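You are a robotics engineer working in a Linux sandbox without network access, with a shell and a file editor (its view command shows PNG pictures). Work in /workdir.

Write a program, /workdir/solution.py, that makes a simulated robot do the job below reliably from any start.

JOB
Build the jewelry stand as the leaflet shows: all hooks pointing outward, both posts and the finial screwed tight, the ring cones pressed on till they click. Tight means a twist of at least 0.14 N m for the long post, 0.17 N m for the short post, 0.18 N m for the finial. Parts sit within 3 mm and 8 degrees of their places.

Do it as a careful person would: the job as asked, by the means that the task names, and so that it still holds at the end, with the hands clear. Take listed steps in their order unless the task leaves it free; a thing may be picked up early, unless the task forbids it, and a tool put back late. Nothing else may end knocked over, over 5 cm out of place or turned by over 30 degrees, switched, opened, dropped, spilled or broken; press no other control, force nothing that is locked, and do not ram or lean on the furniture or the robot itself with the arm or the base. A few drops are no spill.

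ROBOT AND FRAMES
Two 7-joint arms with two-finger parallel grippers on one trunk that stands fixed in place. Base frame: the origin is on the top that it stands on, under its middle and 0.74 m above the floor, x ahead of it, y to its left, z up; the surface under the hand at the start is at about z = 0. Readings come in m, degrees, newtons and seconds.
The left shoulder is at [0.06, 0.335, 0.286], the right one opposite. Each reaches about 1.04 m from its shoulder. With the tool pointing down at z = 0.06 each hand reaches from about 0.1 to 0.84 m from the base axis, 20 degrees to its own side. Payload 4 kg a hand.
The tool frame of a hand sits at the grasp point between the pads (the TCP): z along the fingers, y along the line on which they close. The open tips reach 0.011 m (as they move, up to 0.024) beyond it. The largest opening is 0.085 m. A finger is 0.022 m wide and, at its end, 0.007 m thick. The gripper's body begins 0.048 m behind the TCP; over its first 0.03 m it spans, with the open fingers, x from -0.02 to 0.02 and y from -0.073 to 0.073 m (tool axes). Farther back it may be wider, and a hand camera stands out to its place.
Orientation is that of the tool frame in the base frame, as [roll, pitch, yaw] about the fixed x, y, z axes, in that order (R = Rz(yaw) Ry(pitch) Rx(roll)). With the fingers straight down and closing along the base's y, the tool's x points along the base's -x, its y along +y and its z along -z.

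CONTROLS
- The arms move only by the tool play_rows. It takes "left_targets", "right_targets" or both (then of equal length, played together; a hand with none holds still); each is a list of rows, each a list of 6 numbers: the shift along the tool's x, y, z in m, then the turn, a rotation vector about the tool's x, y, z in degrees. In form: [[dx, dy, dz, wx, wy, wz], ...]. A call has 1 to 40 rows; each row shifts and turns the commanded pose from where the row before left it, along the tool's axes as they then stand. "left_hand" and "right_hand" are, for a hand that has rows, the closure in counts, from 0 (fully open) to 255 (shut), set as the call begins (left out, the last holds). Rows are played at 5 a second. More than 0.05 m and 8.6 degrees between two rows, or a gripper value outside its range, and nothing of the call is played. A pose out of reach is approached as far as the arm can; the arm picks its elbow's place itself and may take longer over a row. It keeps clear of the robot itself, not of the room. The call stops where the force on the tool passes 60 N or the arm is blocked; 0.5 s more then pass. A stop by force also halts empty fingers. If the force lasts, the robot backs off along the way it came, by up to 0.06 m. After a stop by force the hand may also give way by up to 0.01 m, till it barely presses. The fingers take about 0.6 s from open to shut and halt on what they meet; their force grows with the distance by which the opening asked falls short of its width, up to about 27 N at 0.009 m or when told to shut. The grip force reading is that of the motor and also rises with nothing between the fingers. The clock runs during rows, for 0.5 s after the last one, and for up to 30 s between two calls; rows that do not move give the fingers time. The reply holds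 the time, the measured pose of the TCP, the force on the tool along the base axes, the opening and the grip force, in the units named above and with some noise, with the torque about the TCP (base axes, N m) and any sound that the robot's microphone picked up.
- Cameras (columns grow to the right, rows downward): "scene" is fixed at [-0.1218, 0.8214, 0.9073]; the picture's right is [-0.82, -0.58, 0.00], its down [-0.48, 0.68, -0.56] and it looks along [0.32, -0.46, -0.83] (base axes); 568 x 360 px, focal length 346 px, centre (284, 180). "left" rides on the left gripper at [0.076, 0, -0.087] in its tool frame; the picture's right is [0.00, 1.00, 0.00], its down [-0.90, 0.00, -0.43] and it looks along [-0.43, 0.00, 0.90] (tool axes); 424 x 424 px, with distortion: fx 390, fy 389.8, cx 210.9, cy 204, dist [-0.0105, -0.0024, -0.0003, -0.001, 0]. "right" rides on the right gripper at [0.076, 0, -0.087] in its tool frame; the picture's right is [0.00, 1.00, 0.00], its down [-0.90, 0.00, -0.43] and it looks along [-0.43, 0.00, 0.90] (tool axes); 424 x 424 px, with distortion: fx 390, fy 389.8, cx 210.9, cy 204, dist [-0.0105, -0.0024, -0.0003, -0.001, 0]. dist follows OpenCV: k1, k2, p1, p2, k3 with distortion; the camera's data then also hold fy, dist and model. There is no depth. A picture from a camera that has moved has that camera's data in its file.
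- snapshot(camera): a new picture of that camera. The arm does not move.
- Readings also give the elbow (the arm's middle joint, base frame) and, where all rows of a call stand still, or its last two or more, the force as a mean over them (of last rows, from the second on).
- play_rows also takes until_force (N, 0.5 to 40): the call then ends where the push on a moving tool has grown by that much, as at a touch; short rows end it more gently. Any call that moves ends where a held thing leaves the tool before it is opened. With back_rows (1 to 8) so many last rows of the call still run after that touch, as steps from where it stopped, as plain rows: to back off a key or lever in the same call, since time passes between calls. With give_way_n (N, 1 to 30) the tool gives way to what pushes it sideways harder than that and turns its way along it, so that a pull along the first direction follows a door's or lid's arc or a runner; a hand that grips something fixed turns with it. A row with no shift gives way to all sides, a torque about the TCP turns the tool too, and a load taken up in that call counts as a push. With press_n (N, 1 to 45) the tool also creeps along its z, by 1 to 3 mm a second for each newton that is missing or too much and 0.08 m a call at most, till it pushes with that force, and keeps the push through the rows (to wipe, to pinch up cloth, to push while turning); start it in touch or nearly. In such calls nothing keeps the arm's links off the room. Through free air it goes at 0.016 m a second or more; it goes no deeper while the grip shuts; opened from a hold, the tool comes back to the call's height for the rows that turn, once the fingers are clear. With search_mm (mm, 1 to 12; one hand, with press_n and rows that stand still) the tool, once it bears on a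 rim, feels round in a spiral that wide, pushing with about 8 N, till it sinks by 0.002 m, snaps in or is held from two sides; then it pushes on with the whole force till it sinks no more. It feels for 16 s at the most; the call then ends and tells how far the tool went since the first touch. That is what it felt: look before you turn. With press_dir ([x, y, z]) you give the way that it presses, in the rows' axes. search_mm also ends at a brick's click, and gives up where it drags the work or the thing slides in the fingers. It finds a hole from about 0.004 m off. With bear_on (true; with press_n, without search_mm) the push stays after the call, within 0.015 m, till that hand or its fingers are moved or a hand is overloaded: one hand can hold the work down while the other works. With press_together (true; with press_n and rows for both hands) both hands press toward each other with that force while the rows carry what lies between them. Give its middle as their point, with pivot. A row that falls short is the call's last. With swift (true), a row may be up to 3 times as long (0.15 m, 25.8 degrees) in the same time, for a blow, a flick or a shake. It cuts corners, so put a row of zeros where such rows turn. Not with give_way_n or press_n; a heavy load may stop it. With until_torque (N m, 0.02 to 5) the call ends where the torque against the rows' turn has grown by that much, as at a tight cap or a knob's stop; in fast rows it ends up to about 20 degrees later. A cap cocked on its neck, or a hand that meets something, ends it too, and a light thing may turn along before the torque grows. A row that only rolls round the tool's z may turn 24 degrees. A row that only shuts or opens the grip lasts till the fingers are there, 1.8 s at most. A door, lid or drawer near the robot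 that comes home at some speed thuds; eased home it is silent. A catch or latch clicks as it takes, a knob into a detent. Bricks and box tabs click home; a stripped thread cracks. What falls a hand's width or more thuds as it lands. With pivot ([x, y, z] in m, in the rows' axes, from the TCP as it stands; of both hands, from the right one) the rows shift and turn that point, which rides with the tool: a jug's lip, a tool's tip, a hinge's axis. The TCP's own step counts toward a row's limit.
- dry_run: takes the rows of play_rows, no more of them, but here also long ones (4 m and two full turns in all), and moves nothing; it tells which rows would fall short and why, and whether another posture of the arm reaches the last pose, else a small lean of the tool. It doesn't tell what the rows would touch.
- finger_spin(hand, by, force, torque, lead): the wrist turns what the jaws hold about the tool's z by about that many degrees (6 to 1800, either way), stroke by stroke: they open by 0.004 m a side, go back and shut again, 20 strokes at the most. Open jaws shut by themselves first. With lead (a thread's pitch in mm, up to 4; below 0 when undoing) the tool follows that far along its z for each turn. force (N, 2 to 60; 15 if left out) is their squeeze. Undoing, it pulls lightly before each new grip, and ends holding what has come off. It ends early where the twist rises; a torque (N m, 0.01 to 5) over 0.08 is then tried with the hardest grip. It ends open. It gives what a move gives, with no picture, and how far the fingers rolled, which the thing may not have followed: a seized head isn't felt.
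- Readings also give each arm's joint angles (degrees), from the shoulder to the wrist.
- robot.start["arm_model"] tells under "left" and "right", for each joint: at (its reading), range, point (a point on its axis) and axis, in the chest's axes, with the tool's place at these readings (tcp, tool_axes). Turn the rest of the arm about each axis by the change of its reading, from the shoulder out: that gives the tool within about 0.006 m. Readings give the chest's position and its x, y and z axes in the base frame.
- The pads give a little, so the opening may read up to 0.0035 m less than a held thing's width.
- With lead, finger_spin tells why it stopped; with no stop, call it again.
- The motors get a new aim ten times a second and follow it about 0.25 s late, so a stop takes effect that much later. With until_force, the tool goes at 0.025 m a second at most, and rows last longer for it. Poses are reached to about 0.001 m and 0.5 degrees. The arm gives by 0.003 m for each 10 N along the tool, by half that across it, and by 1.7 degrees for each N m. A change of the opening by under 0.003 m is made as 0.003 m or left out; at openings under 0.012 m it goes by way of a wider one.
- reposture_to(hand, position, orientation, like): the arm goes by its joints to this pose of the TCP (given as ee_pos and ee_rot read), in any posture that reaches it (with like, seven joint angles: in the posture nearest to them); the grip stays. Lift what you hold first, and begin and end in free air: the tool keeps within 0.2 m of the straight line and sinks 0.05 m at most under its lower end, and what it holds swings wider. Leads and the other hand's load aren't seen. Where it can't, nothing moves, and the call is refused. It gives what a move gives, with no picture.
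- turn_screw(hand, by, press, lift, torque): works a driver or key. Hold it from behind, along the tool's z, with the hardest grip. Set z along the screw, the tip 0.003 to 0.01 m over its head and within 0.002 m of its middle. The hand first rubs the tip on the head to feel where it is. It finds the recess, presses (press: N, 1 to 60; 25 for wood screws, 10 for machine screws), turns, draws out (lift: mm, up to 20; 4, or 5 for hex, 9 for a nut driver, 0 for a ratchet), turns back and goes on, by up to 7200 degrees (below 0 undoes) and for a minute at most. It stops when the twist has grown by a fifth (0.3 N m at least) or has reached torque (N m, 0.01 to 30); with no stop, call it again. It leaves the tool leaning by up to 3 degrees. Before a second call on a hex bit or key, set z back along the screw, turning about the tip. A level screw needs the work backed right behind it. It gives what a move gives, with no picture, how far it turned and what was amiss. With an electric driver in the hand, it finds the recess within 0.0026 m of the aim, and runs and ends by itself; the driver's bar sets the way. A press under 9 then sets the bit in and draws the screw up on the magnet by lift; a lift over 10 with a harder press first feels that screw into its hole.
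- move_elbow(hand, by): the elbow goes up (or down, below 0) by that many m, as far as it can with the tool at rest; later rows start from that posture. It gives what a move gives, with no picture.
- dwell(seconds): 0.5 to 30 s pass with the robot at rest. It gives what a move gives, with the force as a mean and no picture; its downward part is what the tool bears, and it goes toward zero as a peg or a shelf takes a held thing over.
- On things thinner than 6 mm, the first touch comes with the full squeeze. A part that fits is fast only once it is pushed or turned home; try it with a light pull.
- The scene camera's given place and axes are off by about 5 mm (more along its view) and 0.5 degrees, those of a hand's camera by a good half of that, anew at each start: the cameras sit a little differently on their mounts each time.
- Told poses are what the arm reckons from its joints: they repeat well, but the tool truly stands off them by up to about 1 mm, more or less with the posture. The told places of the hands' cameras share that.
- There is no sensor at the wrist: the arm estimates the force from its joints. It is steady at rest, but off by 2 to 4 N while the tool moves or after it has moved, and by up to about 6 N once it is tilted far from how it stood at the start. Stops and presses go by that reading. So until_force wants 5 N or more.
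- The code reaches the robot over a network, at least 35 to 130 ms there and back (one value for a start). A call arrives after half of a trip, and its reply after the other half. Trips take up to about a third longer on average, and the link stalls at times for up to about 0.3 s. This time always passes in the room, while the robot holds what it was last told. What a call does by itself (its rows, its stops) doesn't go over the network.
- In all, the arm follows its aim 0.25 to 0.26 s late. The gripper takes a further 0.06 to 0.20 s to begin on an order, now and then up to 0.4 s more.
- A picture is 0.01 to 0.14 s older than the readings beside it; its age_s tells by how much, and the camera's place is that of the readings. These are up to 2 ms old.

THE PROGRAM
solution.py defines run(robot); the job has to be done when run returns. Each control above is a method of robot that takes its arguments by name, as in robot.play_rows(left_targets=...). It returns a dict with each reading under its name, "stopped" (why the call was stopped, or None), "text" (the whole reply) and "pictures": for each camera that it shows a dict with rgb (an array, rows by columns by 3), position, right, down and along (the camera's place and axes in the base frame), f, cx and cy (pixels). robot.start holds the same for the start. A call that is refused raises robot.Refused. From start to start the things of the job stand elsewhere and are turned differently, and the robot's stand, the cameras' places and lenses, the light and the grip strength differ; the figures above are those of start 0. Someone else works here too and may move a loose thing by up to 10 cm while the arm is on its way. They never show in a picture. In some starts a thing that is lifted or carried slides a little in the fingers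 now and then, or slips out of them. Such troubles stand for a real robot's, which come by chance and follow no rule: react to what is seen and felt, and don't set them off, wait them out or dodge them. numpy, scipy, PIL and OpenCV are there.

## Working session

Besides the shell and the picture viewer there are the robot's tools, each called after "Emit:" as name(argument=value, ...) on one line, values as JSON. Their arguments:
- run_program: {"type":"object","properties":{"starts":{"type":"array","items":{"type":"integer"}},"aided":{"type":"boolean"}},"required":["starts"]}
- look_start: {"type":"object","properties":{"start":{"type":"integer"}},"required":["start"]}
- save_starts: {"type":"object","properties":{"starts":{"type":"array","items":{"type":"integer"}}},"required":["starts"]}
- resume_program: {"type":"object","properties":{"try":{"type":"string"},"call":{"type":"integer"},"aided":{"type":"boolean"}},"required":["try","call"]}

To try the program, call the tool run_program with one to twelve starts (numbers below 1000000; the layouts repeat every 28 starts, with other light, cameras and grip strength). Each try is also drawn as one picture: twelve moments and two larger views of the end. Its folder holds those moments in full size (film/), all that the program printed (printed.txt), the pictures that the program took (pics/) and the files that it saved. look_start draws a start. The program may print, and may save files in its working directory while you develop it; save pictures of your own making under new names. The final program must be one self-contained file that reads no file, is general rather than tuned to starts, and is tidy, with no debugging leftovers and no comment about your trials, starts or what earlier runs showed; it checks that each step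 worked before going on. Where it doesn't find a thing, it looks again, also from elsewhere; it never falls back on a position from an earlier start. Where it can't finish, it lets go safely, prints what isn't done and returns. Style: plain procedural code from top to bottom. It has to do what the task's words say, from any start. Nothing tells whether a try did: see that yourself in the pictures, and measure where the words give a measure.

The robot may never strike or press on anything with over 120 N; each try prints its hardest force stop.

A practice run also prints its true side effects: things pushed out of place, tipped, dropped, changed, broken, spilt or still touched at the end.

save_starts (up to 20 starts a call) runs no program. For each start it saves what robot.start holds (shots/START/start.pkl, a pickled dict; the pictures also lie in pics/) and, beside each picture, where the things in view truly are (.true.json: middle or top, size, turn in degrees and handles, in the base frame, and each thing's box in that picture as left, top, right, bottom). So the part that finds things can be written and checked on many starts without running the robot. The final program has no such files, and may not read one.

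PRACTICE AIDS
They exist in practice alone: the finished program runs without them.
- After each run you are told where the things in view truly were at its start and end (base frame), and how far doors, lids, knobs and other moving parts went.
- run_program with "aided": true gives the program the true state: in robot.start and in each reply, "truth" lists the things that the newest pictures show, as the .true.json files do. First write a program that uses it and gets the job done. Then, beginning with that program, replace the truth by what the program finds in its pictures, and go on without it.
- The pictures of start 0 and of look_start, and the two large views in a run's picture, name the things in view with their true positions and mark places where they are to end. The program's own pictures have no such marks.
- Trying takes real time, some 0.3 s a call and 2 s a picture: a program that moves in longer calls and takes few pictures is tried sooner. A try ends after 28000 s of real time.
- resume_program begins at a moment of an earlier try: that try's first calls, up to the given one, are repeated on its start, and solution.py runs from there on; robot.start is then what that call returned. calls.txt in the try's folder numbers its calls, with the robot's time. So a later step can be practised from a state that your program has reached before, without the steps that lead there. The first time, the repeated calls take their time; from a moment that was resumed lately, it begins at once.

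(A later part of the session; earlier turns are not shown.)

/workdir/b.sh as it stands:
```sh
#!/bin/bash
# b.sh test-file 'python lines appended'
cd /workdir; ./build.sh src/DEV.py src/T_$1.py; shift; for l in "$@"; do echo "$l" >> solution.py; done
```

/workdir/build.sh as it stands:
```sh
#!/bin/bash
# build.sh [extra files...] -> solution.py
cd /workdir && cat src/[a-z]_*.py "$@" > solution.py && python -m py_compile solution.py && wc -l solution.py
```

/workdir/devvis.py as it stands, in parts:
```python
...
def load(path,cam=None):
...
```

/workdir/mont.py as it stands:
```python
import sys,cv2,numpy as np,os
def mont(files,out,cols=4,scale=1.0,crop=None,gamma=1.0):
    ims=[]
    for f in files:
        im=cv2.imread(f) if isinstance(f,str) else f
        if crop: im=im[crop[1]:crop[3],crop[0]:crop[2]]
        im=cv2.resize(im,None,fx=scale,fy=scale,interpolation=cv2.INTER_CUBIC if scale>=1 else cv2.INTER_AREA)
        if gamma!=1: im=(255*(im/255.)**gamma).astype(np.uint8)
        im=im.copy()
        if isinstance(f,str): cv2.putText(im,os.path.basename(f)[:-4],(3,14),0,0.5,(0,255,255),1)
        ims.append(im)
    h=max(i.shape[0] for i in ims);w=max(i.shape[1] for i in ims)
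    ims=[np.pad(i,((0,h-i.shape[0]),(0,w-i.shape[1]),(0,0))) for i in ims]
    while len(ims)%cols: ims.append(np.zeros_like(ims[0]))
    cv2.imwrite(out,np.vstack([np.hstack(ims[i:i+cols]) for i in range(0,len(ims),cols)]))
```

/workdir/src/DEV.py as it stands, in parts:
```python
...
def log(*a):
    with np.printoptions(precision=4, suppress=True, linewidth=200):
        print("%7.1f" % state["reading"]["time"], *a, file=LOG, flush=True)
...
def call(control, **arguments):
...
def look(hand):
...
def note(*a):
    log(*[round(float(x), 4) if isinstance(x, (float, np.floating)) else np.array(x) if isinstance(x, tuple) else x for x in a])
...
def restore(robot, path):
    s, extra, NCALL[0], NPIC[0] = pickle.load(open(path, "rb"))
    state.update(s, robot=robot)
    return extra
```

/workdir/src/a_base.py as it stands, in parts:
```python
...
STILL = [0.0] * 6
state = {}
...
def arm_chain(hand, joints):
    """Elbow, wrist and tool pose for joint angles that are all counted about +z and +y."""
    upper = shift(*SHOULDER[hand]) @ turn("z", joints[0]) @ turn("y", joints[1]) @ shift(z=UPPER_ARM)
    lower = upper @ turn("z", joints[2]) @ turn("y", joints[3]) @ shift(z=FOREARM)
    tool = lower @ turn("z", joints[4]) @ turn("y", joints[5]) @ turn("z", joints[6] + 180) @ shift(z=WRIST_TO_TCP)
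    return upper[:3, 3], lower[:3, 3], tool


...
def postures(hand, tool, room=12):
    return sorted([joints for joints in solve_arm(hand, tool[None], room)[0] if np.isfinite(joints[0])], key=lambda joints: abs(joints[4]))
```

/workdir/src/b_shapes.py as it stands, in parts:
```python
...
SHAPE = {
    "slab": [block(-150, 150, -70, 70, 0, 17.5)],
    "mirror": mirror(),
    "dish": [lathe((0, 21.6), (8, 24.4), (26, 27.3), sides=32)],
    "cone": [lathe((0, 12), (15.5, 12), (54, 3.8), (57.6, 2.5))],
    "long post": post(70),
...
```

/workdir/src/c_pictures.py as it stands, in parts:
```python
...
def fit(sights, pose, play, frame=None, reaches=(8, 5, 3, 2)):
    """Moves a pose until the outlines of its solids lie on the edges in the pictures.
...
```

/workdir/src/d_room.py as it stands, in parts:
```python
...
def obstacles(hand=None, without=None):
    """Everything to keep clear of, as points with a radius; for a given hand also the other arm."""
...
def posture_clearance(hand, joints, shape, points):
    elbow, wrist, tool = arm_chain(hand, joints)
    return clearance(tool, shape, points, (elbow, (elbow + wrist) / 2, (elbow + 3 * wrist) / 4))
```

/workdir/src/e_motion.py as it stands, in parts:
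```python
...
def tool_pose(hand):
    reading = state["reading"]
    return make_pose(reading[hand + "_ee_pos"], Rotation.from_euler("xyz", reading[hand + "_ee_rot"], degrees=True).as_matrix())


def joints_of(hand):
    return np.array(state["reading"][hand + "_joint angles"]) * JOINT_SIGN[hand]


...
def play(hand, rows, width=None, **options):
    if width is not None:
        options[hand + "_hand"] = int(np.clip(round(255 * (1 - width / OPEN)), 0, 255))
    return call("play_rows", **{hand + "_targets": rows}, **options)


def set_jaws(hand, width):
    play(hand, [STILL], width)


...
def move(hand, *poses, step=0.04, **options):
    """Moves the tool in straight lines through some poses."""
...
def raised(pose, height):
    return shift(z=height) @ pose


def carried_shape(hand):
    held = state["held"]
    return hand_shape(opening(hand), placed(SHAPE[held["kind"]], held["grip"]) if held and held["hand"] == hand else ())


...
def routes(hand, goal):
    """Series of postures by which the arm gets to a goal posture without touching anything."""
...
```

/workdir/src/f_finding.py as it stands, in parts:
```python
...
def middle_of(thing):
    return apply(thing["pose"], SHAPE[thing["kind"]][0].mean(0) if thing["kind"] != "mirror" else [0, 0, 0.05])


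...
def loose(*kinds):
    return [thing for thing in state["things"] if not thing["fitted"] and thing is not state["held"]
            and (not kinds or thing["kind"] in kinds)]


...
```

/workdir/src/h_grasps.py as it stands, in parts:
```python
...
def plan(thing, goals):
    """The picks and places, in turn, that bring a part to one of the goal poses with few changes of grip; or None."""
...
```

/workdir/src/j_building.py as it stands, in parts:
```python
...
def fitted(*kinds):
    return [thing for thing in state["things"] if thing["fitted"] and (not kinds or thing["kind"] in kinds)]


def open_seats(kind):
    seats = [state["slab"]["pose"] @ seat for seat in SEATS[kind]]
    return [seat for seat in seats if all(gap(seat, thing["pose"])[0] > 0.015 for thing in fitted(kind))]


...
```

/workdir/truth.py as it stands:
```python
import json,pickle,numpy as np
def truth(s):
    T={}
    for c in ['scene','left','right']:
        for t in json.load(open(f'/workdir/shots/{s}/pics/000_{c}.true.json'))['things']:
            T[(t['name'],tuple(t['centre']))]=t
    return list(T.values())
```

Emit:
resume_program(try="010_start0", call=108)

```text
start 0: the program ran to its end; ended at 220 s after 15 calls; force stops 3, the hardest at 60 N; side effects: jt cone2 is still touched; picture: runs/011_start0/film.png
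truly, at the start (base frame, m): marble slab middle [0.29, 0.25, 0.016], turned -90.0 degrees; earring dish middle [0.132, 0.675, 0.013], turned -169.0 degrees; two-sided mirror middle [0.369, 0.499, 0.041], turned -87.0 degrees; six-way hub middle [0.46, 0.276, 0.013], turned -48.0 degrees; long hook middle [0.39, -0.033, 0.007], turned -126.0 degrees; long hook middle [0.508, 0.093, 0.007], turned 133.0 degrees; long hook middle [0.411, -0.163, 0.007], turned 1.0 degrees; four-way hub middle [0.47, 0.625, 0.013], turned 163.0 degrees; short hook middle [0.338, 0.62, 0.007], turned 101.0 degrees; short hook middle [0.231, 0.755, 0.007], turned 95.0 degrees; short hook middle [0.244, 0.452, 0.007], turned -80.0 degrees; short hook middle [0.591, 0.5, 0.007], turned -21.0 degrees; ring cone middle [0.243, 0.037, 0.008], turned -134.0 degrees; ring cone middle [0.163, 0.281, 0.008], turned 9.0 degrees; ring cone middle [0.115, -0.003, 0.008], turned -116.0 degrees; long post middle [0.472, 0.167, 0.054], turned -111.0 degrees
truly, at the end (base frame, m): marble slab middle [0.29, 0.25, 0.016], turned -90.0 degrees; earring dish middle [0.262, 0.358, 0.031], turned 142.0 degrees; two-sided mirror middle [0.336, 0.35, 0.059], turned -90.0 degrees; six-way hub middle [0.46, 0.276, 0.013], turned -48.0 degrees; long hook middle [0.508, 0.093, 0.007], turned 133.0 degrees; long hook middle [0.065, 0.239, 0.007], turned 159.0 degrees; long hook middle [0.126, 0.151, 0.007], turned -42.0 degrees; four-way hub middle [0.47, 0.625, 0.013], turned 163.0 degrees; short hook middle [0.338, 0.62, 0.007], turned 101.0 degrees; short hook middle [0.231, 0.755, 0.007], turned 95.0 degrees; short hook middle [0.244, 0.452, 0.007], turned -80.0 degrees; short hook middle [0.591, 0.5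, 0.007], turned -21.0 degrees; ring cone middle [0.243, 0.037, 0.008], turned -134.0 degrees; ring cone middle [0.163, 0.281, 0.008], turned 9.0 degrees; ring cone middle [0.25, 0.16, 0.05], turned 92.0 degrees; long post middle [0.472, 0.167, 0.054], turned -111.0 degrees
time: 215.4
left_ee_pos: [0.1992, 0.5722, 0.5925]
left_ee_rot: [178.7, -24.9, 63.0]
left_ft_force: [-0.9, -1.8, -0.9]
left_mean force: [-0.78, -1.84, -0.4]
left_ft_torque: [0.44, 0.09, -0.22]
left_gripper_width: 0.085
left_finger_force: 0.1
left_joint angles: [-60.0, -14.9, 0.4, 69.8, -0.1, 100.2, -2.4]
left_elbow: [0.0008, 0.2391, 0.6919]
right_ee_pos: [0.2515, 0.1641, 0.043]
right_ee_rot: [-179.9, -0.1, 69.9]
right_ft_force: [0.7, -0.1, -0.8]
right_mean force: [-2.6, -7.56, 21.8]
right_ft_torque: [-0.06, 0.28, -0.07]
right_gripper_width: 0.0238
right_finger_force: 26.5
right_joint angles: [67.4, 46.8, -2.0, 88.0, 2.0, 45.1, -0.3]
right_elbow: [0.1831, -0.0489, 0.5738]
right joints allow a turn about the tool's z of: [220.0, -220.0]
chest position: [-0.0, 0.0, 0.2859]
chest axes: [[1.0, 0.0, 0.0], [0.0, 1.0, 0.0], [0.0, 0.0, 1.0]]
stops so far: 3, the hardest at 60 N
stopped in row 6 (right hand): the force on the tool passed its limit at 60 N (the readings are from after the stop); the commanded pose is now the measured one dict_keys(['stopped', 'time', 'left_ee_pos', 'left_ee_rot', 'left_ft_force', 'left_mean force', 'left_ft_torque', 'left_gripper_width', 'left_finger_force', 'left_joint angles', 'left_elbow', 'right_ee_pos', 'right_ee_rot', 'right_ft_force', 'right_mean force', 'right_ft_torque', 'right_gripper_width', 'right_finger_force', 'right_joint angles', 'right_elbow', "right joints allow a turn about the tool's z of", 'chest position', 'chest axes', 'stops so far', 'stopped in row 6 (right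 hand)'])
```

```bash
cd /workdir && cut -c1-420 runs/011_start0/log.txt; cat runs/011_start0/printed.txt | tail -22 | cut -c1-900
```

```text
  199.9   #111 play_r r {'uforce': 7} [0.2498, 0.16, 0.046] F [-0.1, -1.2, -0.6] w 0.0238  
  201.7   #112 play_r r {'press_n': 5} [0.25, 0.1604, 0.0456] F [-0.7, -3.0, 5.3] w 0.0238  
  201.7 h [0.0003 0.0003 0.0013]
  203.6   #113 play_r r {'press_n': 10} [0.25, 0.1604, 0.0455] F [-1.2, -4.7, 9.3] w 0.0238  
  203.6 h [0.0003 0.0003 0.0012]
  205.4   #114 play_r r {'press_n': 15} [0.2501, 0.1609, 0.0443] F [-0.9, -5.8, 13.9] w 0.0238  
  205.4 h [ 0.0005  0.0009 -0.    ]
  207.2   #115 play_r r {'press_n': 20} [0.2502, 0.1612, 0.042] F [-2.6, -6.1, 21.7] w 0.0238  ['heard: snap']
  207.2 h [ 0.0006  0.0013 -0.0023]
  209.0   #116 play_r r {'press_n': 25} [0.2503, 0.1618, 0.0418] F [-3.7, -8.1, 25.4] w 0.0238  
  209.0 h [ 0.0007  0.0018 -0.0025]
  210.8   #117 play_r r {'press_n': 30} [0.2506, 0.1625, 0.0418] F [-4.0, -7.9, 26.3] w 0.0238  
  210.8 h [ 0.0009  0.0025 -0.0025]
  211.7   #118 play_r r {'press_n': 35} [0.2506, 0.1626, 0.0418] F [-1.2, -0.7, 0.7] w 0.0238  ['stops so far: 1, the hardest at 60 N', 'stopped in row 1 (right hand): the force on the tool passed its limit at 60 N (the readings are from after the stop); the commanded pose is now the measured one']
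  211.7 h [ 0.001   0.0026 -0.0025]
  213.6   #119 play_r r {'press_n': 40} [0.2512, 0.164, 0.0421] F [0.1, 1.1, -0.2] w 0.0238  ['heard: pop', 'stops so far: 2, the hardest at 60 N', 'stopped in row 6 (right hand): the force on the tool passed its limit at 60 N (the readings are from after the stop); the commanded pose is now the measured one']
  213.6 h [ 0.0015  0.0039 -0.0022]
  215.4   #120 play_r r {'press_n': 45} [0.2515, 0.1641, 0.043] F [0.7, -0.1, -0.8] w 0.0238  ['stops so far: 3, the hardest at 60 N', 'stopped in row 6 (right hand): the force on the tool passed its limit at 60 N (the readings are from after the stop); the commanded pose is now the measured one']
  215.4 h [ 0.0019  0.0041 -0.0013]
  215.4   #121 picture 35 right
  215.4   loosely 0.9339 [-0.0043  0.     -0.0028] [ 0.2038  0.2246 -0.0067]
  215.4 grip 0.0081 0.5971 [-0.0002 -0.     -0.0002] [-0.0156  0.0758  0.0002]
  217.1   #122 play_r r  [0.2515, 0.164, 0.043] F [0.8, -0.2, -1.8] w 0.0238  ['stops so far: 3, the hardest at 60 N']
  218.5   #123 play_r r  [0.2514, 0.1639, 0.0435] F [0.8, 0.2, -2.5] w 0.0238  ['stops so far: 3, the hardest at 60 N']
  219.9   #124 play_r r  [0.2513, 0.1638, 0.0446] F [0.9, 0.1, -2.8] w 0.0238  ['stops so far: 3, the hardest at 60 N']
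  219.9   #125 picture 36 right
  219.9   loosely 0.9421 [-0.004   0.     -0.0026] [0.2378 0.2981 0.0049]
  219.9 grip 0.0328 0.5894 [-0.0002 -0.0001 -0.0003] [-0.0399  0.1155  0.0006]
left_ee_rot: [178.7, -24.9, 63.0]
left_ft_force: [-0.9, -1.8, -0.9]
left_mean force: [-0.78, -1.84, -0.4]
left_ft_torque: [0.44, 0.09, -0.22]
left_gripper_width: 0.085
left_finger_force: 0.1
left_joint angles: [-60.0, -14.9, 0.4, 69.8, -0.1, 100.2, -2.4]
left_elbow: [0.0008, 0.2391, 0.6919]
right_ee_pos: [0.2515, 0.1641, 0.043]
right_ee_rot: [-179.9, -0.1, 69.9]
right_ft_force: [0.7, -0.1, -0.8]
right_mean force: [-2.6, -7.56, 21.8]
right_ft_torque: [-0.06, 0.28, -0.07]
right_gripper_width: 0.0238
right_finger_force: 26.5
right_joint angles: [67.4, 46.8, -2.0, 88.0, 2.0, 45.1, -0.3]
right_elbow: [0.1831, -0.0489, 0.5738]
right joints allow a turn about the tool's z of: [220.0, -220.0]
chest position: [-0.0, 0.0, 0.2859]
chest axes: [[1.0, 0.0, 0.0], [0.0, 1.0, 0.0], [0.0, 0.0, 1.0]]
stops so far: 3, the hardest at 60 N
stopped in row 6 (right hand): the force on the tool passed its limit at 60 N (the readings are from after the stop); the commanded pose is now the measured one dict_keys(['stopped', 'time', 'left_ee_pos', 'left_ee_rot', 'left_ft_force', 'left_mean force', 'left_ft_torque', 'left_gripper_width', 'left_finger_force', 'left_joint angles', 'left_elbow', 'right_ee_pos', 'right_ee_rot', 'right_ft_force', 'right_mean force', 'right_ft_torque', 'right_gripper_width', 'right_finger_force', 'right_joint angles', 'right_elbow', "right joints allow a turn about the tool's z of", 'chest position', 'chest axes', 'stops so far', 'stopped in row 6 (right hand)'])
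```

```bash
cd /workdir && cat > src/T_b.py <<'EOF'
def run(robot):
    try:
        restore(robot, "/workdir/runs/010_start0/c0139.pkl")
        hand = "right"
        post = fitted("long post")[0]
        t0 = tool_pose(hand)
        v = look(hand)
        note(fit([(v, "brass", SHAPE["long post"], v["free"])], post["pose"], (2, 2, 2, .2, .2, .2)), post["pose"][:3, 3])
        move(hand, raised(t0, -0.06), step=0.01)
        set_jaws(hand, 0)
        for i in range(14):
            r = play(hand, [[0, 0, 0, 0, 0, 0.15]] * 3 + [STILL] * 2)
            note(r["right_ft_torque"], r["right_ee_rot"])
        for i in range(6):
            r = play(hand, [[0, 0, 0, 0, 0, 1]] * 4)
            note(r["right_ft_torque"], r["right_ee_rot"])
        look(hand)
        for i in range(4):
            r = play(hand, [[0, 0, 0, 0, 0, 2]] * 10)
            note(r["right_ft_torque"], r["right_ee_rot"])
        look(hand)
        for i in range(6):
            r = play(hand, [[0, 0, 0, 0, 0, -1]] * 4)
            note(r["right_ft_torque"], r["right_ee_rot"])
    except Exception:
        log(traceback.format_exc())
EOF
./b.sh b
```

```text
1397 solution.py
```

Emit:
resume_program(try="010_start0", call=137)

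```text
start 0: the program ran to its end; ended at 348 s after 1 calls; force stops 0; side effects: none; picture: runs/012_start0/film.png
truly, at the start (base frame, m): marble slab middle [0.29, 0.25, 0.016], turned -90.0 degrees; earring dish middle [0.132, 0.675, 0.013], turned -169.0 degrees; two-sided mirror middle [0.369, 0.499, 0.041], turned -87.0 degrees; six-way hub middle [0.46, 0.276, 0.013], turned -48.0 degrees; long hook middle [0.39, -0.033, 0.007], turned -126.0 degrees; long hook middle [0.508, 0.093, 0.007], turned 133.0 degrees; long hook middle [0.411, -0.163, 0.007], turned 1.0 degrees; four-way hub middle [0.47, 0.625, 0.013], turned 163.0 degrees; short hook middle [0.338, 0.62, 0.007], turned 101.0 degrees; short hook middle [0.231, 0.755, 0.007], turned 95.0 degrees; short hook middle [0.244, 0.452, 0.007], turned -80.0 degrees; short hook middle [0.591, 0.5, 0.007], turned -21.0 degrees; ring cone middle [0.243, 0.037, 0.008], turned -134.0 degrees; ring cone middle [0.163, 0.281, 0.008], turned 9.0 degrees; ring cone middle [0.115, -0.003, 0.008], turned -116.0 degrees; long post middle [0.472, 0.167, 0.054], turned -111.0 degrees
truly, at the end (base frame, m): marble slab middle [0.29, 0.249, 0.016], turned -90.0 degrees; earring dish middle [0.262, 0.358, 0.031], turned 142.0 degrees; two-sided mirror middle [0.336, 0.35, 0.059], turned -90.0 degrees; six-way hub middle [0.46, 0.276, 0.013], turned -48.0 degrees; long hook middle [0.39, -0.033, 0.007], turned -126.0 degrees; long hook middle [0.508, 0.093, 0.007], turned 133.0 degrees; long hook middle [0.065, 0.239, 0.007], turned 159.0 degrees; long hook middle [0.411, -0.163, 0.007], turned 1.0 degrees; four-way hub middle [0.47, 0.625, 0.013], turned 163.0 degrees; short hook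 middle [0.338, 0.62, 0.007], turned 101.0 degrees; short hook middle [0.231, 0.755, 0.007], turned 95.0 degrees; short hook middle [0.244, 0.452, 0.007], turned -80.0 degrees; short hook middle [0.591, 0.5, 0.007], turned -21.0 degrees; ring cone middle [0.243, 0.037, 0.008], turned -134.0 degrees; ring cone middle [0.163, 0.281, 0.008], turned 9.0 degrees; ring cone middle [0.25, 0.159, 0.048], turned 97.0 degrees
```

```bash
cd /workdir && cut -c1-220 runs/012_start0/log.txt | grep -v "play_r.*0.02[0-9]*  $"; grep -h -o "runs/.*" /dev/null
```

```text
  350.5   #140 picture 44 right
  350.5 Traceback (most recent call last):
  File "solution.py", line 1379, in run
    note(fit([(v, "brass", SHAPE["long post"], v["free"])], post["pose"], (2, 2, 2, .2, .2, .2)), post["pose"][:3, 3])
    ~~~~^^^^^^^^^^^^^^^^^^^^^^^^^^^^^^^^^^^^^^^^^^^^^^^^^^^^^^^^^^^^^^^^^^^^^^^^^^^^^^^^^^^^^^^^^^^^^^^^^^^^^^^^^^^^^^
  File "solution.py", line 1364, in note
    log(*[round(float(x), 4) if isinstance(x, (float, np.floating)) else np.array(x) if isinstance(x, tuple) else x for x in a])
                                                                         ~~~~~~~~^^^
ValueError: setting an array element with a sequence. The requested array has an inhomogeneous shape after 1 dimensions. The detected shape was (3,) + inhomogeneous part.
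```

```bash
cd /workdir && sed -i 's/note(fit(\(.*\))), post\["pose"\]\[:3, 3\])/note(fit(\1))[0][:3,3], post["pose"][:3, 3])/' src/T_b.py && grep "note(fit" src/T_b.py && ./b.sh b
```

```text
        note(fit([(v, "brass", SHAPE["long post"], v["free"])], post["pose"], (2, 2, 2, .2, .2, .2))[0][:3,3], post["pose"][:3, 3])
1397 solution.py
```

Emit:
resume_program(try="010_start0", call=137)

```text
start 0: the program ran to its end; ended at 402 s after 35 calls; force stops 0; side effects: jt post long is still touched; picture: runs/013_start0/film.png
truly, at the start (base frame, m): marble slab middle [0.29, 0.25, 0.016], turned -90.0 degrees; earring dish middle [0.132, 0.675, 0.013], turned -169.0 degrees; two-sided mirror middle [0.369, 0.499, 0.041], turned -87.0 degrees; six-way hub middle [0.46, 0.276, 0.013], turned -48.0 degrees; long hook middle [0.39, -0.033, 0.007], turned -126.0 degrees; long hook middle [0.508, 0.093, 0.007], turned 133.0 degrees; long hook middle [0.411, -0.163, 0.007], turned 1.0 degrees; four-way hub middle [0.47, 0.625, 0.013], turned 163.0 degrees; short hook middle [0.338, 0.62, 0.007], turned 101.0 degrees; short hook middle [0.231, 0.755, 0.007], turned 95.0 degrees; short hook middle [0.244, 0.452, 0.007], turned -80.0 degrees; short hook middle [0.591, 0.5, 0.007], turned -21.0 degrees; ring cone middle [0.243, 0.037, 0.008], turned -134.0 degrees; ring cone middle [0.163, 0.281, 0.008], turned 9.0 degrees; ring cone middle [0.115, -0.003, 0.008], turned -116.0 degrees; long post middle [0.472, 0.167, 0.054], turned -111.0 degrees
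truly, at the end (base frame, m): marble slab middle [0.288, 0.249, 0.016], turned -90.0 degrees; earring dish middle [0.261, 0.357, 0.031], turned 142.0 degrees; two-sided mirror middle [0.334, 0.349, 0.059], turned -90.0 degrees; six-way hub middle [0.46, 0.276, 0.013], turned -48.0 degrees; long hook middle [0.508, 0.093, 0.007], turned 133.0 degrees; long hook middle [0.065, 0.239, 0.007], turned 159.0 degrees; four-way hub middle [0.47, 0.625, 0.013], turned 163.0 degrees; short hook middle [0.338, 0.62, 0.007], turned 101.0 degrees; short hook middle [0.231, 0.755, 0.007], turned 95.0 degrees; short hook middle [0.244, 0.452, 0.007], turned -80.0 degrees; short hook middle [0.591, 0.5, 0.007], turned -21.0 degrees; ring cone middle [0.243, 0.037, 0.008], turned -134.0 degrees; ring cone middle [0.163, 0.281, 0.008], turned 9.0 degrees; ring cone middle [0.248, 0.159, 0.048], turned 96.0 degrees; long post middle [0.288, 0.249, 0.072], turned -98.0 degrees; short post middle [0.476, 0.451, 0.013], turned 111.0 degrees
```

```bash
cd /workdir && cut -c1-220 runs/013_start0/log.txt | grep -v "play_r.*0.02[0-9]*  $"
```

```text
  350.5   #140 picture 44 right
  350.5 [0.289  0.2503 0.0167] [0.2898 0.2508 0.0178]
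  349.4   #141 play_r r  [0.2885, 0.2497, 0.0864] F [-0.1, -0.7, -0.5] w 0.0853  
  352.6 [0.05, -0.01, 0.19] [-179.9, -0.9, -55.9]
  354.3 [0.07, -0.02, 0.21] [-180.0, -0.9, -56.0]
  356.0 [0.12, -0.02, 0.22] [180.0, -0.9, -56.6]
  357.6 [0.11, -0.06, 0.22] [-180.0, -0.9, -57.2]
  359.2 [0.05, -0.08, 0.3] [-180.0, -0.9, -57.7]
  360.9 [0.06, -0.08, 0.29] [-180.0, -0.9, -57.8]
  362.5 [0.02, -0.12, 0.26] [180.0, -0.9, -58.3]
  364.1 [0.13, -0.06, 0.21] [180.0, -0.9, -58.8]
  365.7 [0.13, -0.08, 0.22] [180.0, -0.9, -59.3]
  367.3 [0.15, -0.09, 0.3] [180.0, -0.9, -59.8]
  368.9 [0.11, -0.08, 0.22] [-179.8, -0.8, -60.3]
  370.6 [0.04, -0.13, 0.27] [-179.9, -0.9, -60.7]
  372.2 [0.05, -0.15, 0.19] [-179.9, -0.9, -61.3]
  373.8 [0.07, -0.17, 0.19] [-179.9, -0.9, -61.3]
  375.2 [0.17, 0.01, 0.19] [-179.7, -0.7, -65.8]
  376.6 [0.19, -0.04, 0.19] [-179.7, -0.7, -70.0]
  378.1 [0.14, -0.18, 0.21] [-179.9, -0.8, -73.7]
  379.5 [0.31, -0.17, 0.21] [-179.6, -0.9, -77.7]
  380.9 [0.21, 0.04, 0.18] [-179.7, -0.6, -81.7]
  382.5 [0.17, 0.07, 0.02] [-179.5, -0.9, -86.0]
  382.5   #163 picture 45 right
  385.3 [0.05, 0.27, -0.02] [-179.4, -0.3, -106.0]
  388.0 [-0.09, 0.06, 0.22] [-179.3, -0.2, -125.7]
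  390.6 [0.25, 0.03, 0.12] [-179.3, 0.3, -142.8]
  393.3 [0.15, -0.09, -0.06] [-179.4, 1.0, -143.7]
  393.3   #168 picture 46 right
  395.0 [0.26, -0.17, -0.16] [-179.1, 1.1, -139.9]
  396.4 [0.23, -0.19, -0.24] [-179.2, 1.1, -136.2]
  397.9 [0.02, -0.2, -0.06] [-179.2, 0.6, -132.1]
  399.3 [0.21, 0.14, -0.22] [-179.1, 0.6, -128.2]
  400.7 [0.31, -0.16, -0.38] [-179.2, 0.4, -124.6]
  402.1 [0.15, 0.06, -0.31] [-179.0, 0.3, -120.2]
```

```bash
cd /workdir && cat > src/T_b.py <<'EOF'
def tr(name):
    look("right")
    note("TRUTH", [{k: v for k, v in t.items() if k in ("centre", "turn", "yaw_deg", "yaw")} or t for t in state["truth"]["things"] if t["name"] == name])
def run(robot):
    try:
        restore(robot, "/workdir/runs/010_start0/c0133.pkl")
        hand = "right"
        tr("long post")
        print(state["truth"])
        for by, tq in ((360, 0.08), (360, 0.08), (360, 0.08), (360, 0.08), (200, 0.08), (200, 0.14), (200, 0.2), (200, 0.3), (200, 0.5), (200, 1.0)):
            r = call("finger_spin", hand=hand, by=by, torque=tq, lead=1.25)
            note(r["right_ft_torque"], r["right_ee_rot"])
            tr("long post")
        for i in range(4):
            r = play(hand, [[0, 0, 0, 0, 0, 2 if i < 2 else -2]] * 6)
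            note(r["right_ft_torque"], r["right_ee_rot"])
    except Exception:
        log(traceback.format_exc())
EOF
./b.sh b
```

```text
1389 solution.py
```

Emit:
resume_program(try="010_start0", call=131, aided=true)

```text
start 0: the program ran to its end; ended at 235 s after 1 calls; force stops 0; side effects: none; picture: runs/014_start0/film.png
truly, at the start (base frame, m): marble slab middle [0.29, 0.25, 0.016], turned -90.0 degrees; earring dish middle [0.132, 0.675, 0.013], turned -169.0 degrees; two-sided mirror middle [0.369, 0.499, 0.041], turned -87.0 degrees; six-way hub middle [0.46, 0.276, 0.013], turned -48.0 degrees; long hook middle [0.39, -0.033, 0.007], turned -126.0 degrees; long hook middle [0.508, 0.093, 0.007], turned 133.0 degrees; long hook middle [0.411, -0.163, 0.007], turned 1.0 degrees; four-way hub middle [0.47, 0.625, 0.013], turned 163.0 degrees; short hook middle [0.338, 0.62, 0.007], turned 101.0 degrees; short hook middle [0.231, 0.755, 0.007], turned 95.0 degrees; short hook middle [0.244, 0.452, 0.007], turned -80.0 degrees; short hook middle [0.591, 0.5, 0.007], turned -21.0 degrees; ring cone middle [0.243, 0.037, 0.008], turned -134.0 degrees; ring cone middle [0.163, 0.281, 0.008], turned 9.0 degrees; ring cone middle [0.115, -0.003, 0.008], turned -116.0 degrees; long post middle [0.472, 0.167, 0.054], turned -111.0 degrees
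truly, at the end (base frame, m): marble slab middle [0.29, 0.25, 0.016], turned -90.0 degrees; earring dish middle [0.262, 0.358, 0.031], turned 142.0 degrees; two-sided mirror middle [0.336, 0.35, 0.059], turned -90.0 degrees; six-way hub middle [0.46, 0.276, 0.013], turned -48.0 degrees; long hook middle [0.39, -0.033, 0.007], turned -126.0 degrees; long hook middle [0.065, 0.239, 0.007], turned 159.0 degrees; long hook middle [0.411, -0.163, 0.007], turned 1.0 degrees; four-way hub middle [0.47, 0.625, 0.013], turned 163.0 degrees; short hook middle [0.338, 0.62, 0.007], turned 101.0 degrees; short hook middle [0.231, 0.755, 0.007], turned 95.0 degrees; short hook middle [0.244, 0.452, 0.007], turned -80.0 degrees; short hook middle [0.591, 0.5, 0.007], turned -21.0 degrees; ring cone middle [0.243, 0.037, 0.008], turned -134.0 degrees; ring cone middle [0.163, 0.281, 0.008], turned 9.0 degrees; ring cone middle [0.25, 0.16, 0.048], turned 98.0 degrees; long post middle [0.408, 0.232, 0.013], turned -132.0 degrees
```

```bash
cd /workdir && cut -c1-320 runs/014_start0/log.txt | grep -v "picture"; cut -c1-1500 runs/014_start0/printed.txt
```

```text
  231.2 Traceback (most recent call last):
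  File "solution.py", line 1379, in run
    tr("long post")
    ~~^^^^^^^^^^^^^
  File "solution.py", line 1374, in tr
    note("TRUTH", [{k: v for k, v in t.items() if k in ("centre", "turn", "yaw_deg", "yaw")} or t for t in state["truth"]["things"] if t["name"] == name])
                                                                                                           ~~~~~~~~~~~~~~^^^^^^^^^^
TypeError: list indices must be integers or slices, not str
```

```bash
cd /workdir && tail -5 runs/014_start0/calls.txt; sed -n '126,133p' runs/010_start0/calls.txt; ls runs/014_start0 runs/014_start0/film; python -c "
import pickle;d=pickle.load(open('runs/014_start0/v043.pkl','rb'));print(d['truth'][0])"
```

```text
128 221.7 s snapshot
129 224.0 s play_rows
130 234.7 s play_rows
131 234.8 s snapshot
132 234.9 s snapshot
126 220.7 s play_rows
127 222.1 s play_rows
128 222.2 s snapshot
129 223.9 s play_rows
130 231.2 s play_rows
131 231.4 s snapshot
132 293.8 s finger_spin
133 346.4 s finger_spin
runs/014_start0:
calls.txt
film
film.png
log.txt
pics
printed.txt
solution.py
v043.pkl

runs/014_start0/film:
00_197s.png
01_197s.png
02_209s.png
03_209s.png
04_209s.png
05_220s.png
06_220s.png
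07_235s.png
08_235s.png
09_235s.png
10_235s.png
11_235s.png
{'name': 'marble slab', 'centre': [0.29, 0.25, 0.016], 'size': [0.3, 0.14, 0.032], 'yaw': -90.0, 'tilt': 0, 'foot_top_z': [0.0, 0.032]}
```

View /workdir/runs/014_start0/film.png

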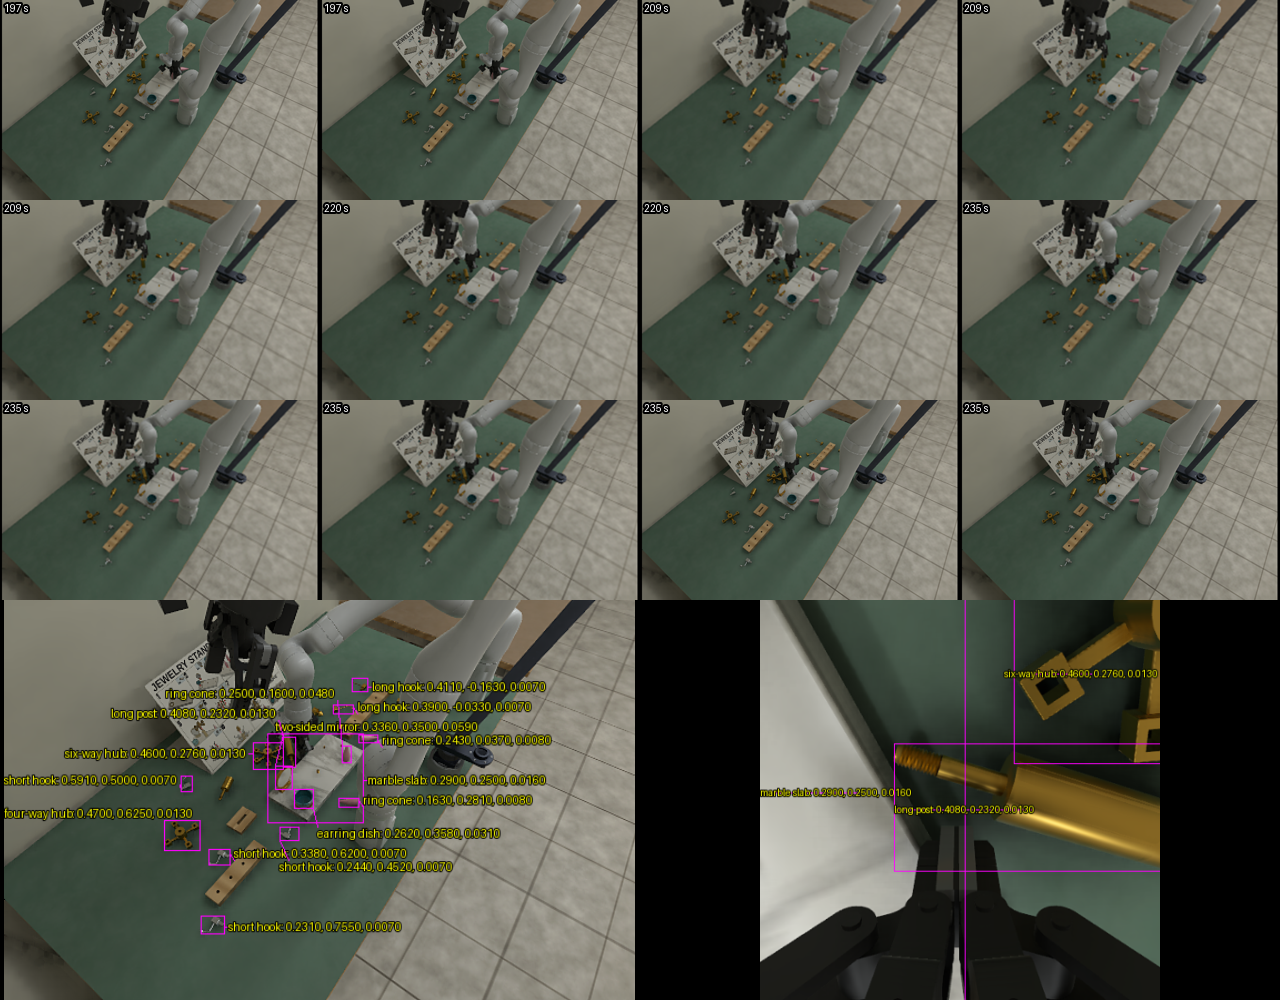

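```bash
cd /workdir && sed -i 's/state\["truth"\]\["things"\]/state["truth"]/; s/^        print(state\["truth"\])//; s/"turn", "yaw_deg", "yaw"/"yaw", "tilt"/' src/T_b.py && ./b.sh b
```

```text
1389 solution.py
```

Emit:
resume_program(try="010_start0", call=130, aided=true)

```text
start 0: the program ran to its end; ended at 450 s after 25 calls; force stops 0; side effects: none; picture: runs/015_start0/film.png
truly, at the start (base frame, m): marble slab middle [0.29, 0.25, 0.016], turned -90.0 degrees; earring dish middle [0.132, 0.675, 0.013], turned -169.0 degrees; two-sided mirror middle [0.369, 0.499, 0.041], turned -87.0 degrees; six-way hub middle [0.46, 0.276, 0.013], turned -48.0 degrees; long hook middle [0.39, -0.033, 0.007], turned -126.0 degrees; long hook middle [0.508, 0.093, 0.007], turned 133.0 degrees; long hook middle [0.411, -0.163, 0.007], turned 1.0 degrees; four-way hub middle [0.47, 0.625, 0.013], turned 163.0 degrees; short hook middle [0.338, 0.62, 0.007], turned 101.0 degrees; short hook middle [0.231, 0.755, 0.007], turned 95.0 degrees; short hook middle [0.244, 0.452, 0.007], turned -80.0 degrees; short hook middle [0.591, 0.5, 0.007], turned -21.0 degrees; ring cone middle [0.243, 0.037, 0.008], turned -134.0 degrees; ring cone middle [0.163, 0.281, 0.008], turned 9.0 degrees; ring cone middle [0.115, -0.003, 0.008], turned -116.0 degrees; long post middle [0.472, 0.167, 0.054], turned -111.0 degrees
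truly, at the end (base frame, m): marble slab middle [0.29, 0.25, 0.016], turned -90.0 degrees; earring dish middle [0.262, 0.358, 0.031], turned 142.0 degrees; two-sided mirror middle [0.336, 0.35, 0.059], turned -90.0 degrees; six-way hub middle [0.46, 0.276, 0.013], turned -48.0 degrees; long hook middle [0.508, 0.093, 0.007], turned 133.0 degrees; long hook middle [0.065, 0.239, 0.007], turned 159.0 degrees; long hook middle [0.411, -0.163, 0.007], turned 1.0 degrees; four-way hub middle [0.47, 0.625, 0.013], turned 163.0 degrees; short hook middle [0.338, 0.62, 0.007], turned 101.0 degrees; short hook middle [0.231, 0.755, 0.007], turned 95.0 degrees; short hook middle [0.244, 0.452, 0.007], turned -80.0 degrees; short hook middle [0.591, 0.5, 0.007], turned -21.0 degrees; ring cone middle [0.243, 0.037, 0.008], turned -134.0 degrees; ring cone middle [0.163, 0.281, 0.008], turned 9.0 degrees; ring cone middle [0.25, 0.16, 0.048], turned 97.0 degrees; long post middle [0.29, 0.25, 0.072], turned -101.0 degrees
```

```bash
cd /workdir && cut -c1-320 runs/015_start0/log.txt | grep -v "picture"
```

```text
  231.2 TRUTH [{'centre': [0.29, 0.25, 0.077], 'yaw': -101.0, 'tilt': 0}]
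  250.5   #135 finger r {'by': 360, 'torque': 0.08, 'lead': 1.25} [0.2894, 0.249, 0.0915] F [0.4, -2.2, -0.4] w 0.0382  ['fingers rolled: 360.0', 'strokes: 3']
  250.5 [0.3, 0.14, 0.12] [-180.0, 0.3, -110.6]
  250.5 TRUTH [{'centre': [0.29, 0.25, 0.076], 'yaw': -102.0, 'tilt': 0}]
  282.2   #137 finger r {'by': 360, 'torque': 0.08, 'lead': 1.25} [0.2893, 0.2492, 0.0908] F [0.2, -0.9, -1.5] w 0.0382  ['fingers rolled: 360.0', 'strokes: 3']
  282.2 [0.12, 0.02, -0.1] [-179.7, 0.5, -110.5]
  282.2 TRUTH [{'centre': [0.29, 0.25, 0.075], 'yaw': -101.0, 'tilt': 0}]
  314.2   #139 finger r {'by': 360, 'torque': 0.08, 'lead': 1.25} [0.2893, 0.2494, 0.0894] F [0.9, -0.3, 1.1] w 0.0382  ['fingers rolled: 360.0', 'strokes: 3']
  314.2 [0.14, 0.05, 0.04] [-179.6, 0.2, -110.5]
  314.2 TRUTH [{'centre': [0.29, 0.25, 0.073], 'yaw': -101.0, 'tilt': 0}]
  353.5   #141 finger r {'by': 360, 'torque': 0.08, 'lead': 1.25} [0.2899, 0.2489, 0.089] F [0.3, -0.5, -1.6] w 0.0382  ['fingers rolled: 322.0', 'strokes: 4', 'stopped: the twist at the wrist rose to the torque asked for']
  353.5 [0.17, 0.02, -0.1] [-179.8, -1.0, -31.5]
  353.5 TRUTH [{'centre': [0.29, 0.249, 0.072], 'yaw': -82.0, 'tilt': 0}]
  365.1   #143 finger r {'by': 200, 'torque': 0.08, 'lead': 1.25} [0.2898, 0.249, 0.0889] F [-0.4, -1.7, -1.7] w 0.0382  ['fingers rolled: 0.0', 'strokes: 2', 'stopped: the twist at the wrist rose to the torque asked for']
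  365.1 [0.25, -0.01, -0.1] [-179.9, -1.0, -32.0]
  365.1 TRUTH [{'centre': [0.29, 0.249, 0.072], 'yaw': -83.0, 'tilt': 0}]
  376.9   #145 finger r {'by': 200, 'torque': 0.14, 'lead': 1.25} [0.2896, 0.2491, 0.0888] F [0.3, -1.2, -0.7] w 0.0382  ['fingers rolled: 1.0', 'strokes: 2', 'stopped: the twist at the wrist rose to the torque asked for']
  376.9 [0.18, 0.09, -0.08] [-179.9, -1.0, -36.8]
  376.9 TRUTH [{'centre': [0.29, 0.249, 0.072], 'yaw': -86.0, 'tilt': 0}]
  388.8   #147 finger r {'by': 200, 'torque': 0.2, 'lead': 1.25} [0.2897, 0.2491, 0.0888] F [0.2, -0.2, 0.6] w 0.0382  ['fingers rolled: 2.0', 'strokes: 2', 'stopped: the twist at the wrist rose to the torque asked for']
  388.8 [-0.09, 0.05, -0.04] [-180.0, -0.9, -45.8]
  388.8 TRUTH [{'centre': [0.29, 0.249, 0.072], 'yaw': -93.0, 'tilt': 0}]
  401.1   #149 finger r {'by': 200, 'torque': 0.3, 'lead': 1.25} [0.2898, 0.2488, 0.0887] F [0.2, -1.4, -1.8] w 0.0382  ['fingers rolled: 2.0', 'strokes: 2', 'stopped: the twist at the wrist rose to the torque asked for']
  401.1 [0.27, 0.0, 0.01] [-180.0, -0.9, -60.8]
  401.1 TRUTH [{'centre': [0.29, 0.249, 0.072], 'yaw': -101.0, 'tilt': 0}]
  423.4   #151 finger r {'by': 200, 'torque': 0.5, 'lead': 1.25} [0.2929, 0.2441, 0.0895] F [-0.6, -1.6, -1.0] w 0.0382  ['fingers rolled: 200.0', 'strokes: 2']
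  423.4 [0.15, -0.17, -0.12] [-180.0, -0.6, -80.4]
  423.4 TRUTH [{'centre': [0.29, 0.25, 0.072], 'yaw': -101.0, 'tilt': 0}]
  442.2   #153 finger r {'by': 200, 'torque': 1.0, 'lead': 1.25} [0.2905, 0.253, 0.0902] F [-1.5, -1.0, -1.1] w 0.0382  ['fingers rolled: 200.0', 'strokes: 2']
  442.2 [0.13, -0.29, 0.0] [-179.9, -0.6, -99.5]
  442.2 TRUTH [{'centre': [0.29, 0.25, 0.072], 'yaw': -101.0, 'tilt': 0}]
  444.2   #155 play_r r  [0.291, 0.2528, 0.0907] F [0.0, -1.1, -0.4] w 0.0382  
  444.2 [0.05, -0.03, -0.24] [-179.9, -0.6, -111.4]
  446.1   #156 play_r r  [0.291, 0.2523, 0.0907] F [0.6, -0.2, -0.5] w 0.0382  
  446.1 [0.01, -0.01, 0.05] [-179.7, -0.6, -123.5]
  447.9   #157 play_r r  [0.2905, 0.253, 0.0903] F [1.2, -1.2, -0.7] w 0.0382  
  447.9 [0.14, 0.07, 0.09] [-179.7, -0.5, -111.6]
  449.7   #158 play_r r  [0.2909, 0.253, 0.0903] F [0.0, -1.6, -1.5] w 0.0382  
  449.7 [0.25, -0.04, -0.11] [-179.8, -0.6, -99.7]
```

```bash
cd /workdir && cat > t10.py <<'EOF'
exec(open('dv.py').read())
s,e,_,_=pickle.load(open('runs/010_start0/c0194.pkl','rb'));state.update(s)
t=[t for t in loose('long hook') if abs(middle_of(t)[0]-.09)<.01][0]
w=plan(t,open_seats('long hook'))[0];h=w['hand'];print(w['joints'],joints_of(h),joints_of('left'))
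P=obstacles(h);S=carried_shape(h)
print([round(posture_clearance(h,q,S,P),3) for q in np.linspace(joints_of(h),w['joints'],15)])
for z in (0.04,.08,.16,.26):
  for q in (joints_of(h),w['joints']):
    o=postures(h,raised(arm_chain(h,q)[2],z),2);print(z,[(x.round(),round(posture_clearance(h,x,S,P),3)) for x in o])
EOF
python t10.py; grep REFUS runs/01*/log.txt | head -3; sed -n 86,92p runs/010_start0/calls.txt
```

```text
runs/010_start0/log.txt:  158.1   REFUSED reposture_to reposture_to was refused: it found no way there; nothing moved
runs/010_start0/log.txt:  161.9   REFUSED reposture_to reposture_to was refused: it found no way there; nothing moved
86 158.1 s reposture_to
87 161.9 s reposture_to
88 166.4 s reposture_to
89 170.4 s reposture_to
90 172.3 s reposture_to
91 172.4 s snapshot
92 173.8 s play_rowsTraceback (most recent call last):
  File "/workdir/t10.py", line 4, in <module>
    w=plan(t,open_seats('long hook'))[0];h=w['hand'];print(w['joints'],joints_of(h),joints_of('left'))
      ~~~~~~~~~~~~~~~~~~~~~~~~~~~~~~~^^^
TypeError: 'NoneType' object is not subscriptable
```

```bash
cd /workdir && sed -i "s/;state.update(s)/;state.update(s);state['failed']=[]/" t10.py && python t10.py; cat > t11.py <<'EOF'
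exec(open('dv.py').read())
s,e,_,_=pickle.load(open('runs/010_start0/c0085.pkl','rb'));state.update(s)
w=plan(state['held'],open_seats('cone'))[1];h=w['hand'];print(joints_of(h),w['joints'])
for r in islice(routes(h,w['joints']),1):
    st=[joints_of(h)]+r
    for a,b in zip(st,st[1:]):
        print(b.round());print(np.array([arm_chain(h,q)[2][:3,3] for q in np.linspace(a,b,6)]).T)
EOF
python t11.py
```

```text
[72.511  45.2278  0.     87.9339 33.3513 50.0992 71.5337] [ 79.8  30.6  -0.2 118.6  38.5 -24.3 -23.7] [ 59.7 -14.9   0.5  69.8   0.  100.2  -2.5]
[0.03, 0.03, np.float64(0.024), np.float64(0.013), np.float64(0.009), np.float64(0.018), np.float64(0.022), np.float64(0.018), np.float64(0.016), np.float64(0.015), np.float64(0.014), np.float64(0.015), np.float64(0.014), np.float64(0.016), np.float64(0.021)]
0.04 [(array([ 80.,  26.,   0., 116.,  52., -19., -38.]), 0.03), (array([  80.,   26.,    0.,  116., -128.,   19.,  142.]), 0.03)]
0.04 [(array([73., 42.,  0., 86., 31., 55., 75.]), np.float64(0.021)), (array([  73.,   42.,    0.,   86., -149.,  -55., -105.]), np.float64(0.021))]
0.08 [(array([ 80.,  21.,   0., 114.,  72., -16., -60.]), 0.03), (array([  80.,   21.,    0.,  114., -108.,   16.,  120.]), 0.03)]
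0.08 [(array([73., 39.,  0., 84., 29., 59., 78.]), np.float64(0.013)), (array([  73.,   39.,    0.,   84., -151.,  -59., -102.]), np.float64(0.013))]
0.16 [(array([ 80.,  14.,   0., 106., -57.,  18.,  68.]), 0.03), (array([  80.,   14.,    0.,  106.,  123.,  -18., -112.]), 0.03)]
0.16 [(array([73., 34.,  0., 77., 27., 70., 85.]), np.float64(0.002)), (array([  73.,   34.,    0.,   77., -153.,  -70.,  -95.]), np.float64(0.002))]
0.26 [(array([ 80.,   9.,   0.,  92., -29.,  32.,  38.]), 0.03), (array([  80.,    9.,    0.,   92.,  151.,  -32., -142.]), 0.03)]
0.26 [(array([73., 31.,  0., 63., 25., 85., 92.]), np.float64(-0.005)), (array([  73.,   31.,    0.,   63., -155.,  -85.,  -88.]), np.float64(-0.005))]
[  25.6   54.2    2.9  135.1 -102.4  -57.9   -9.9] [ 4.7521 56.6096  0.     70.127   2.9237 91.1428  3.8064]
[  28.   24.    0.  134. -116.  -71.   23.]
[[0.1238 0.1316 0.1352 0.1349 0.1309 0.1238]
 [0.0009 0.007  0.01   0.0099 0.0069 0.0009]
 [0.0795 0.1126 0.1459 0.1786 0.21   0.2395]]
[ 16.  40.   0. 102. -57.  10.  13.]
[[ 0.1238  0.27    0.4197  0.5483  0.637   0.6769]
 [ 0.0009  0.042   0.0342 -0.019  -0.1032 -0.1967]
 [ 0.2395  0.1913  0.1595  0.1382  0.1208  0.1023]]
[ 10.  49.   0.  85. -25.  53.   8.]
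[[ 0.6769  0.6787  0.6691  0.6502  0.6245  0.5946]
 [-0.1967 -0.2418 -0.2805 -0.3106 -0.3308 -0.3405]
 [ 0.1023  0.0917  0.0809  0.0704  0.0614  0.0548]]
[ 5. 57.  0. 70.  3. 91.  4.]
[[ 0.5946  0.566   0.5379  0.5119  0.4893  0.4708]
 [-0.3405 -0.3405 -0.3329 -0.3191 -0.3008 -0.28  ]
 [ 0.0548  0.052   0.0531  0.0587  0.0695  0.0856]]
```

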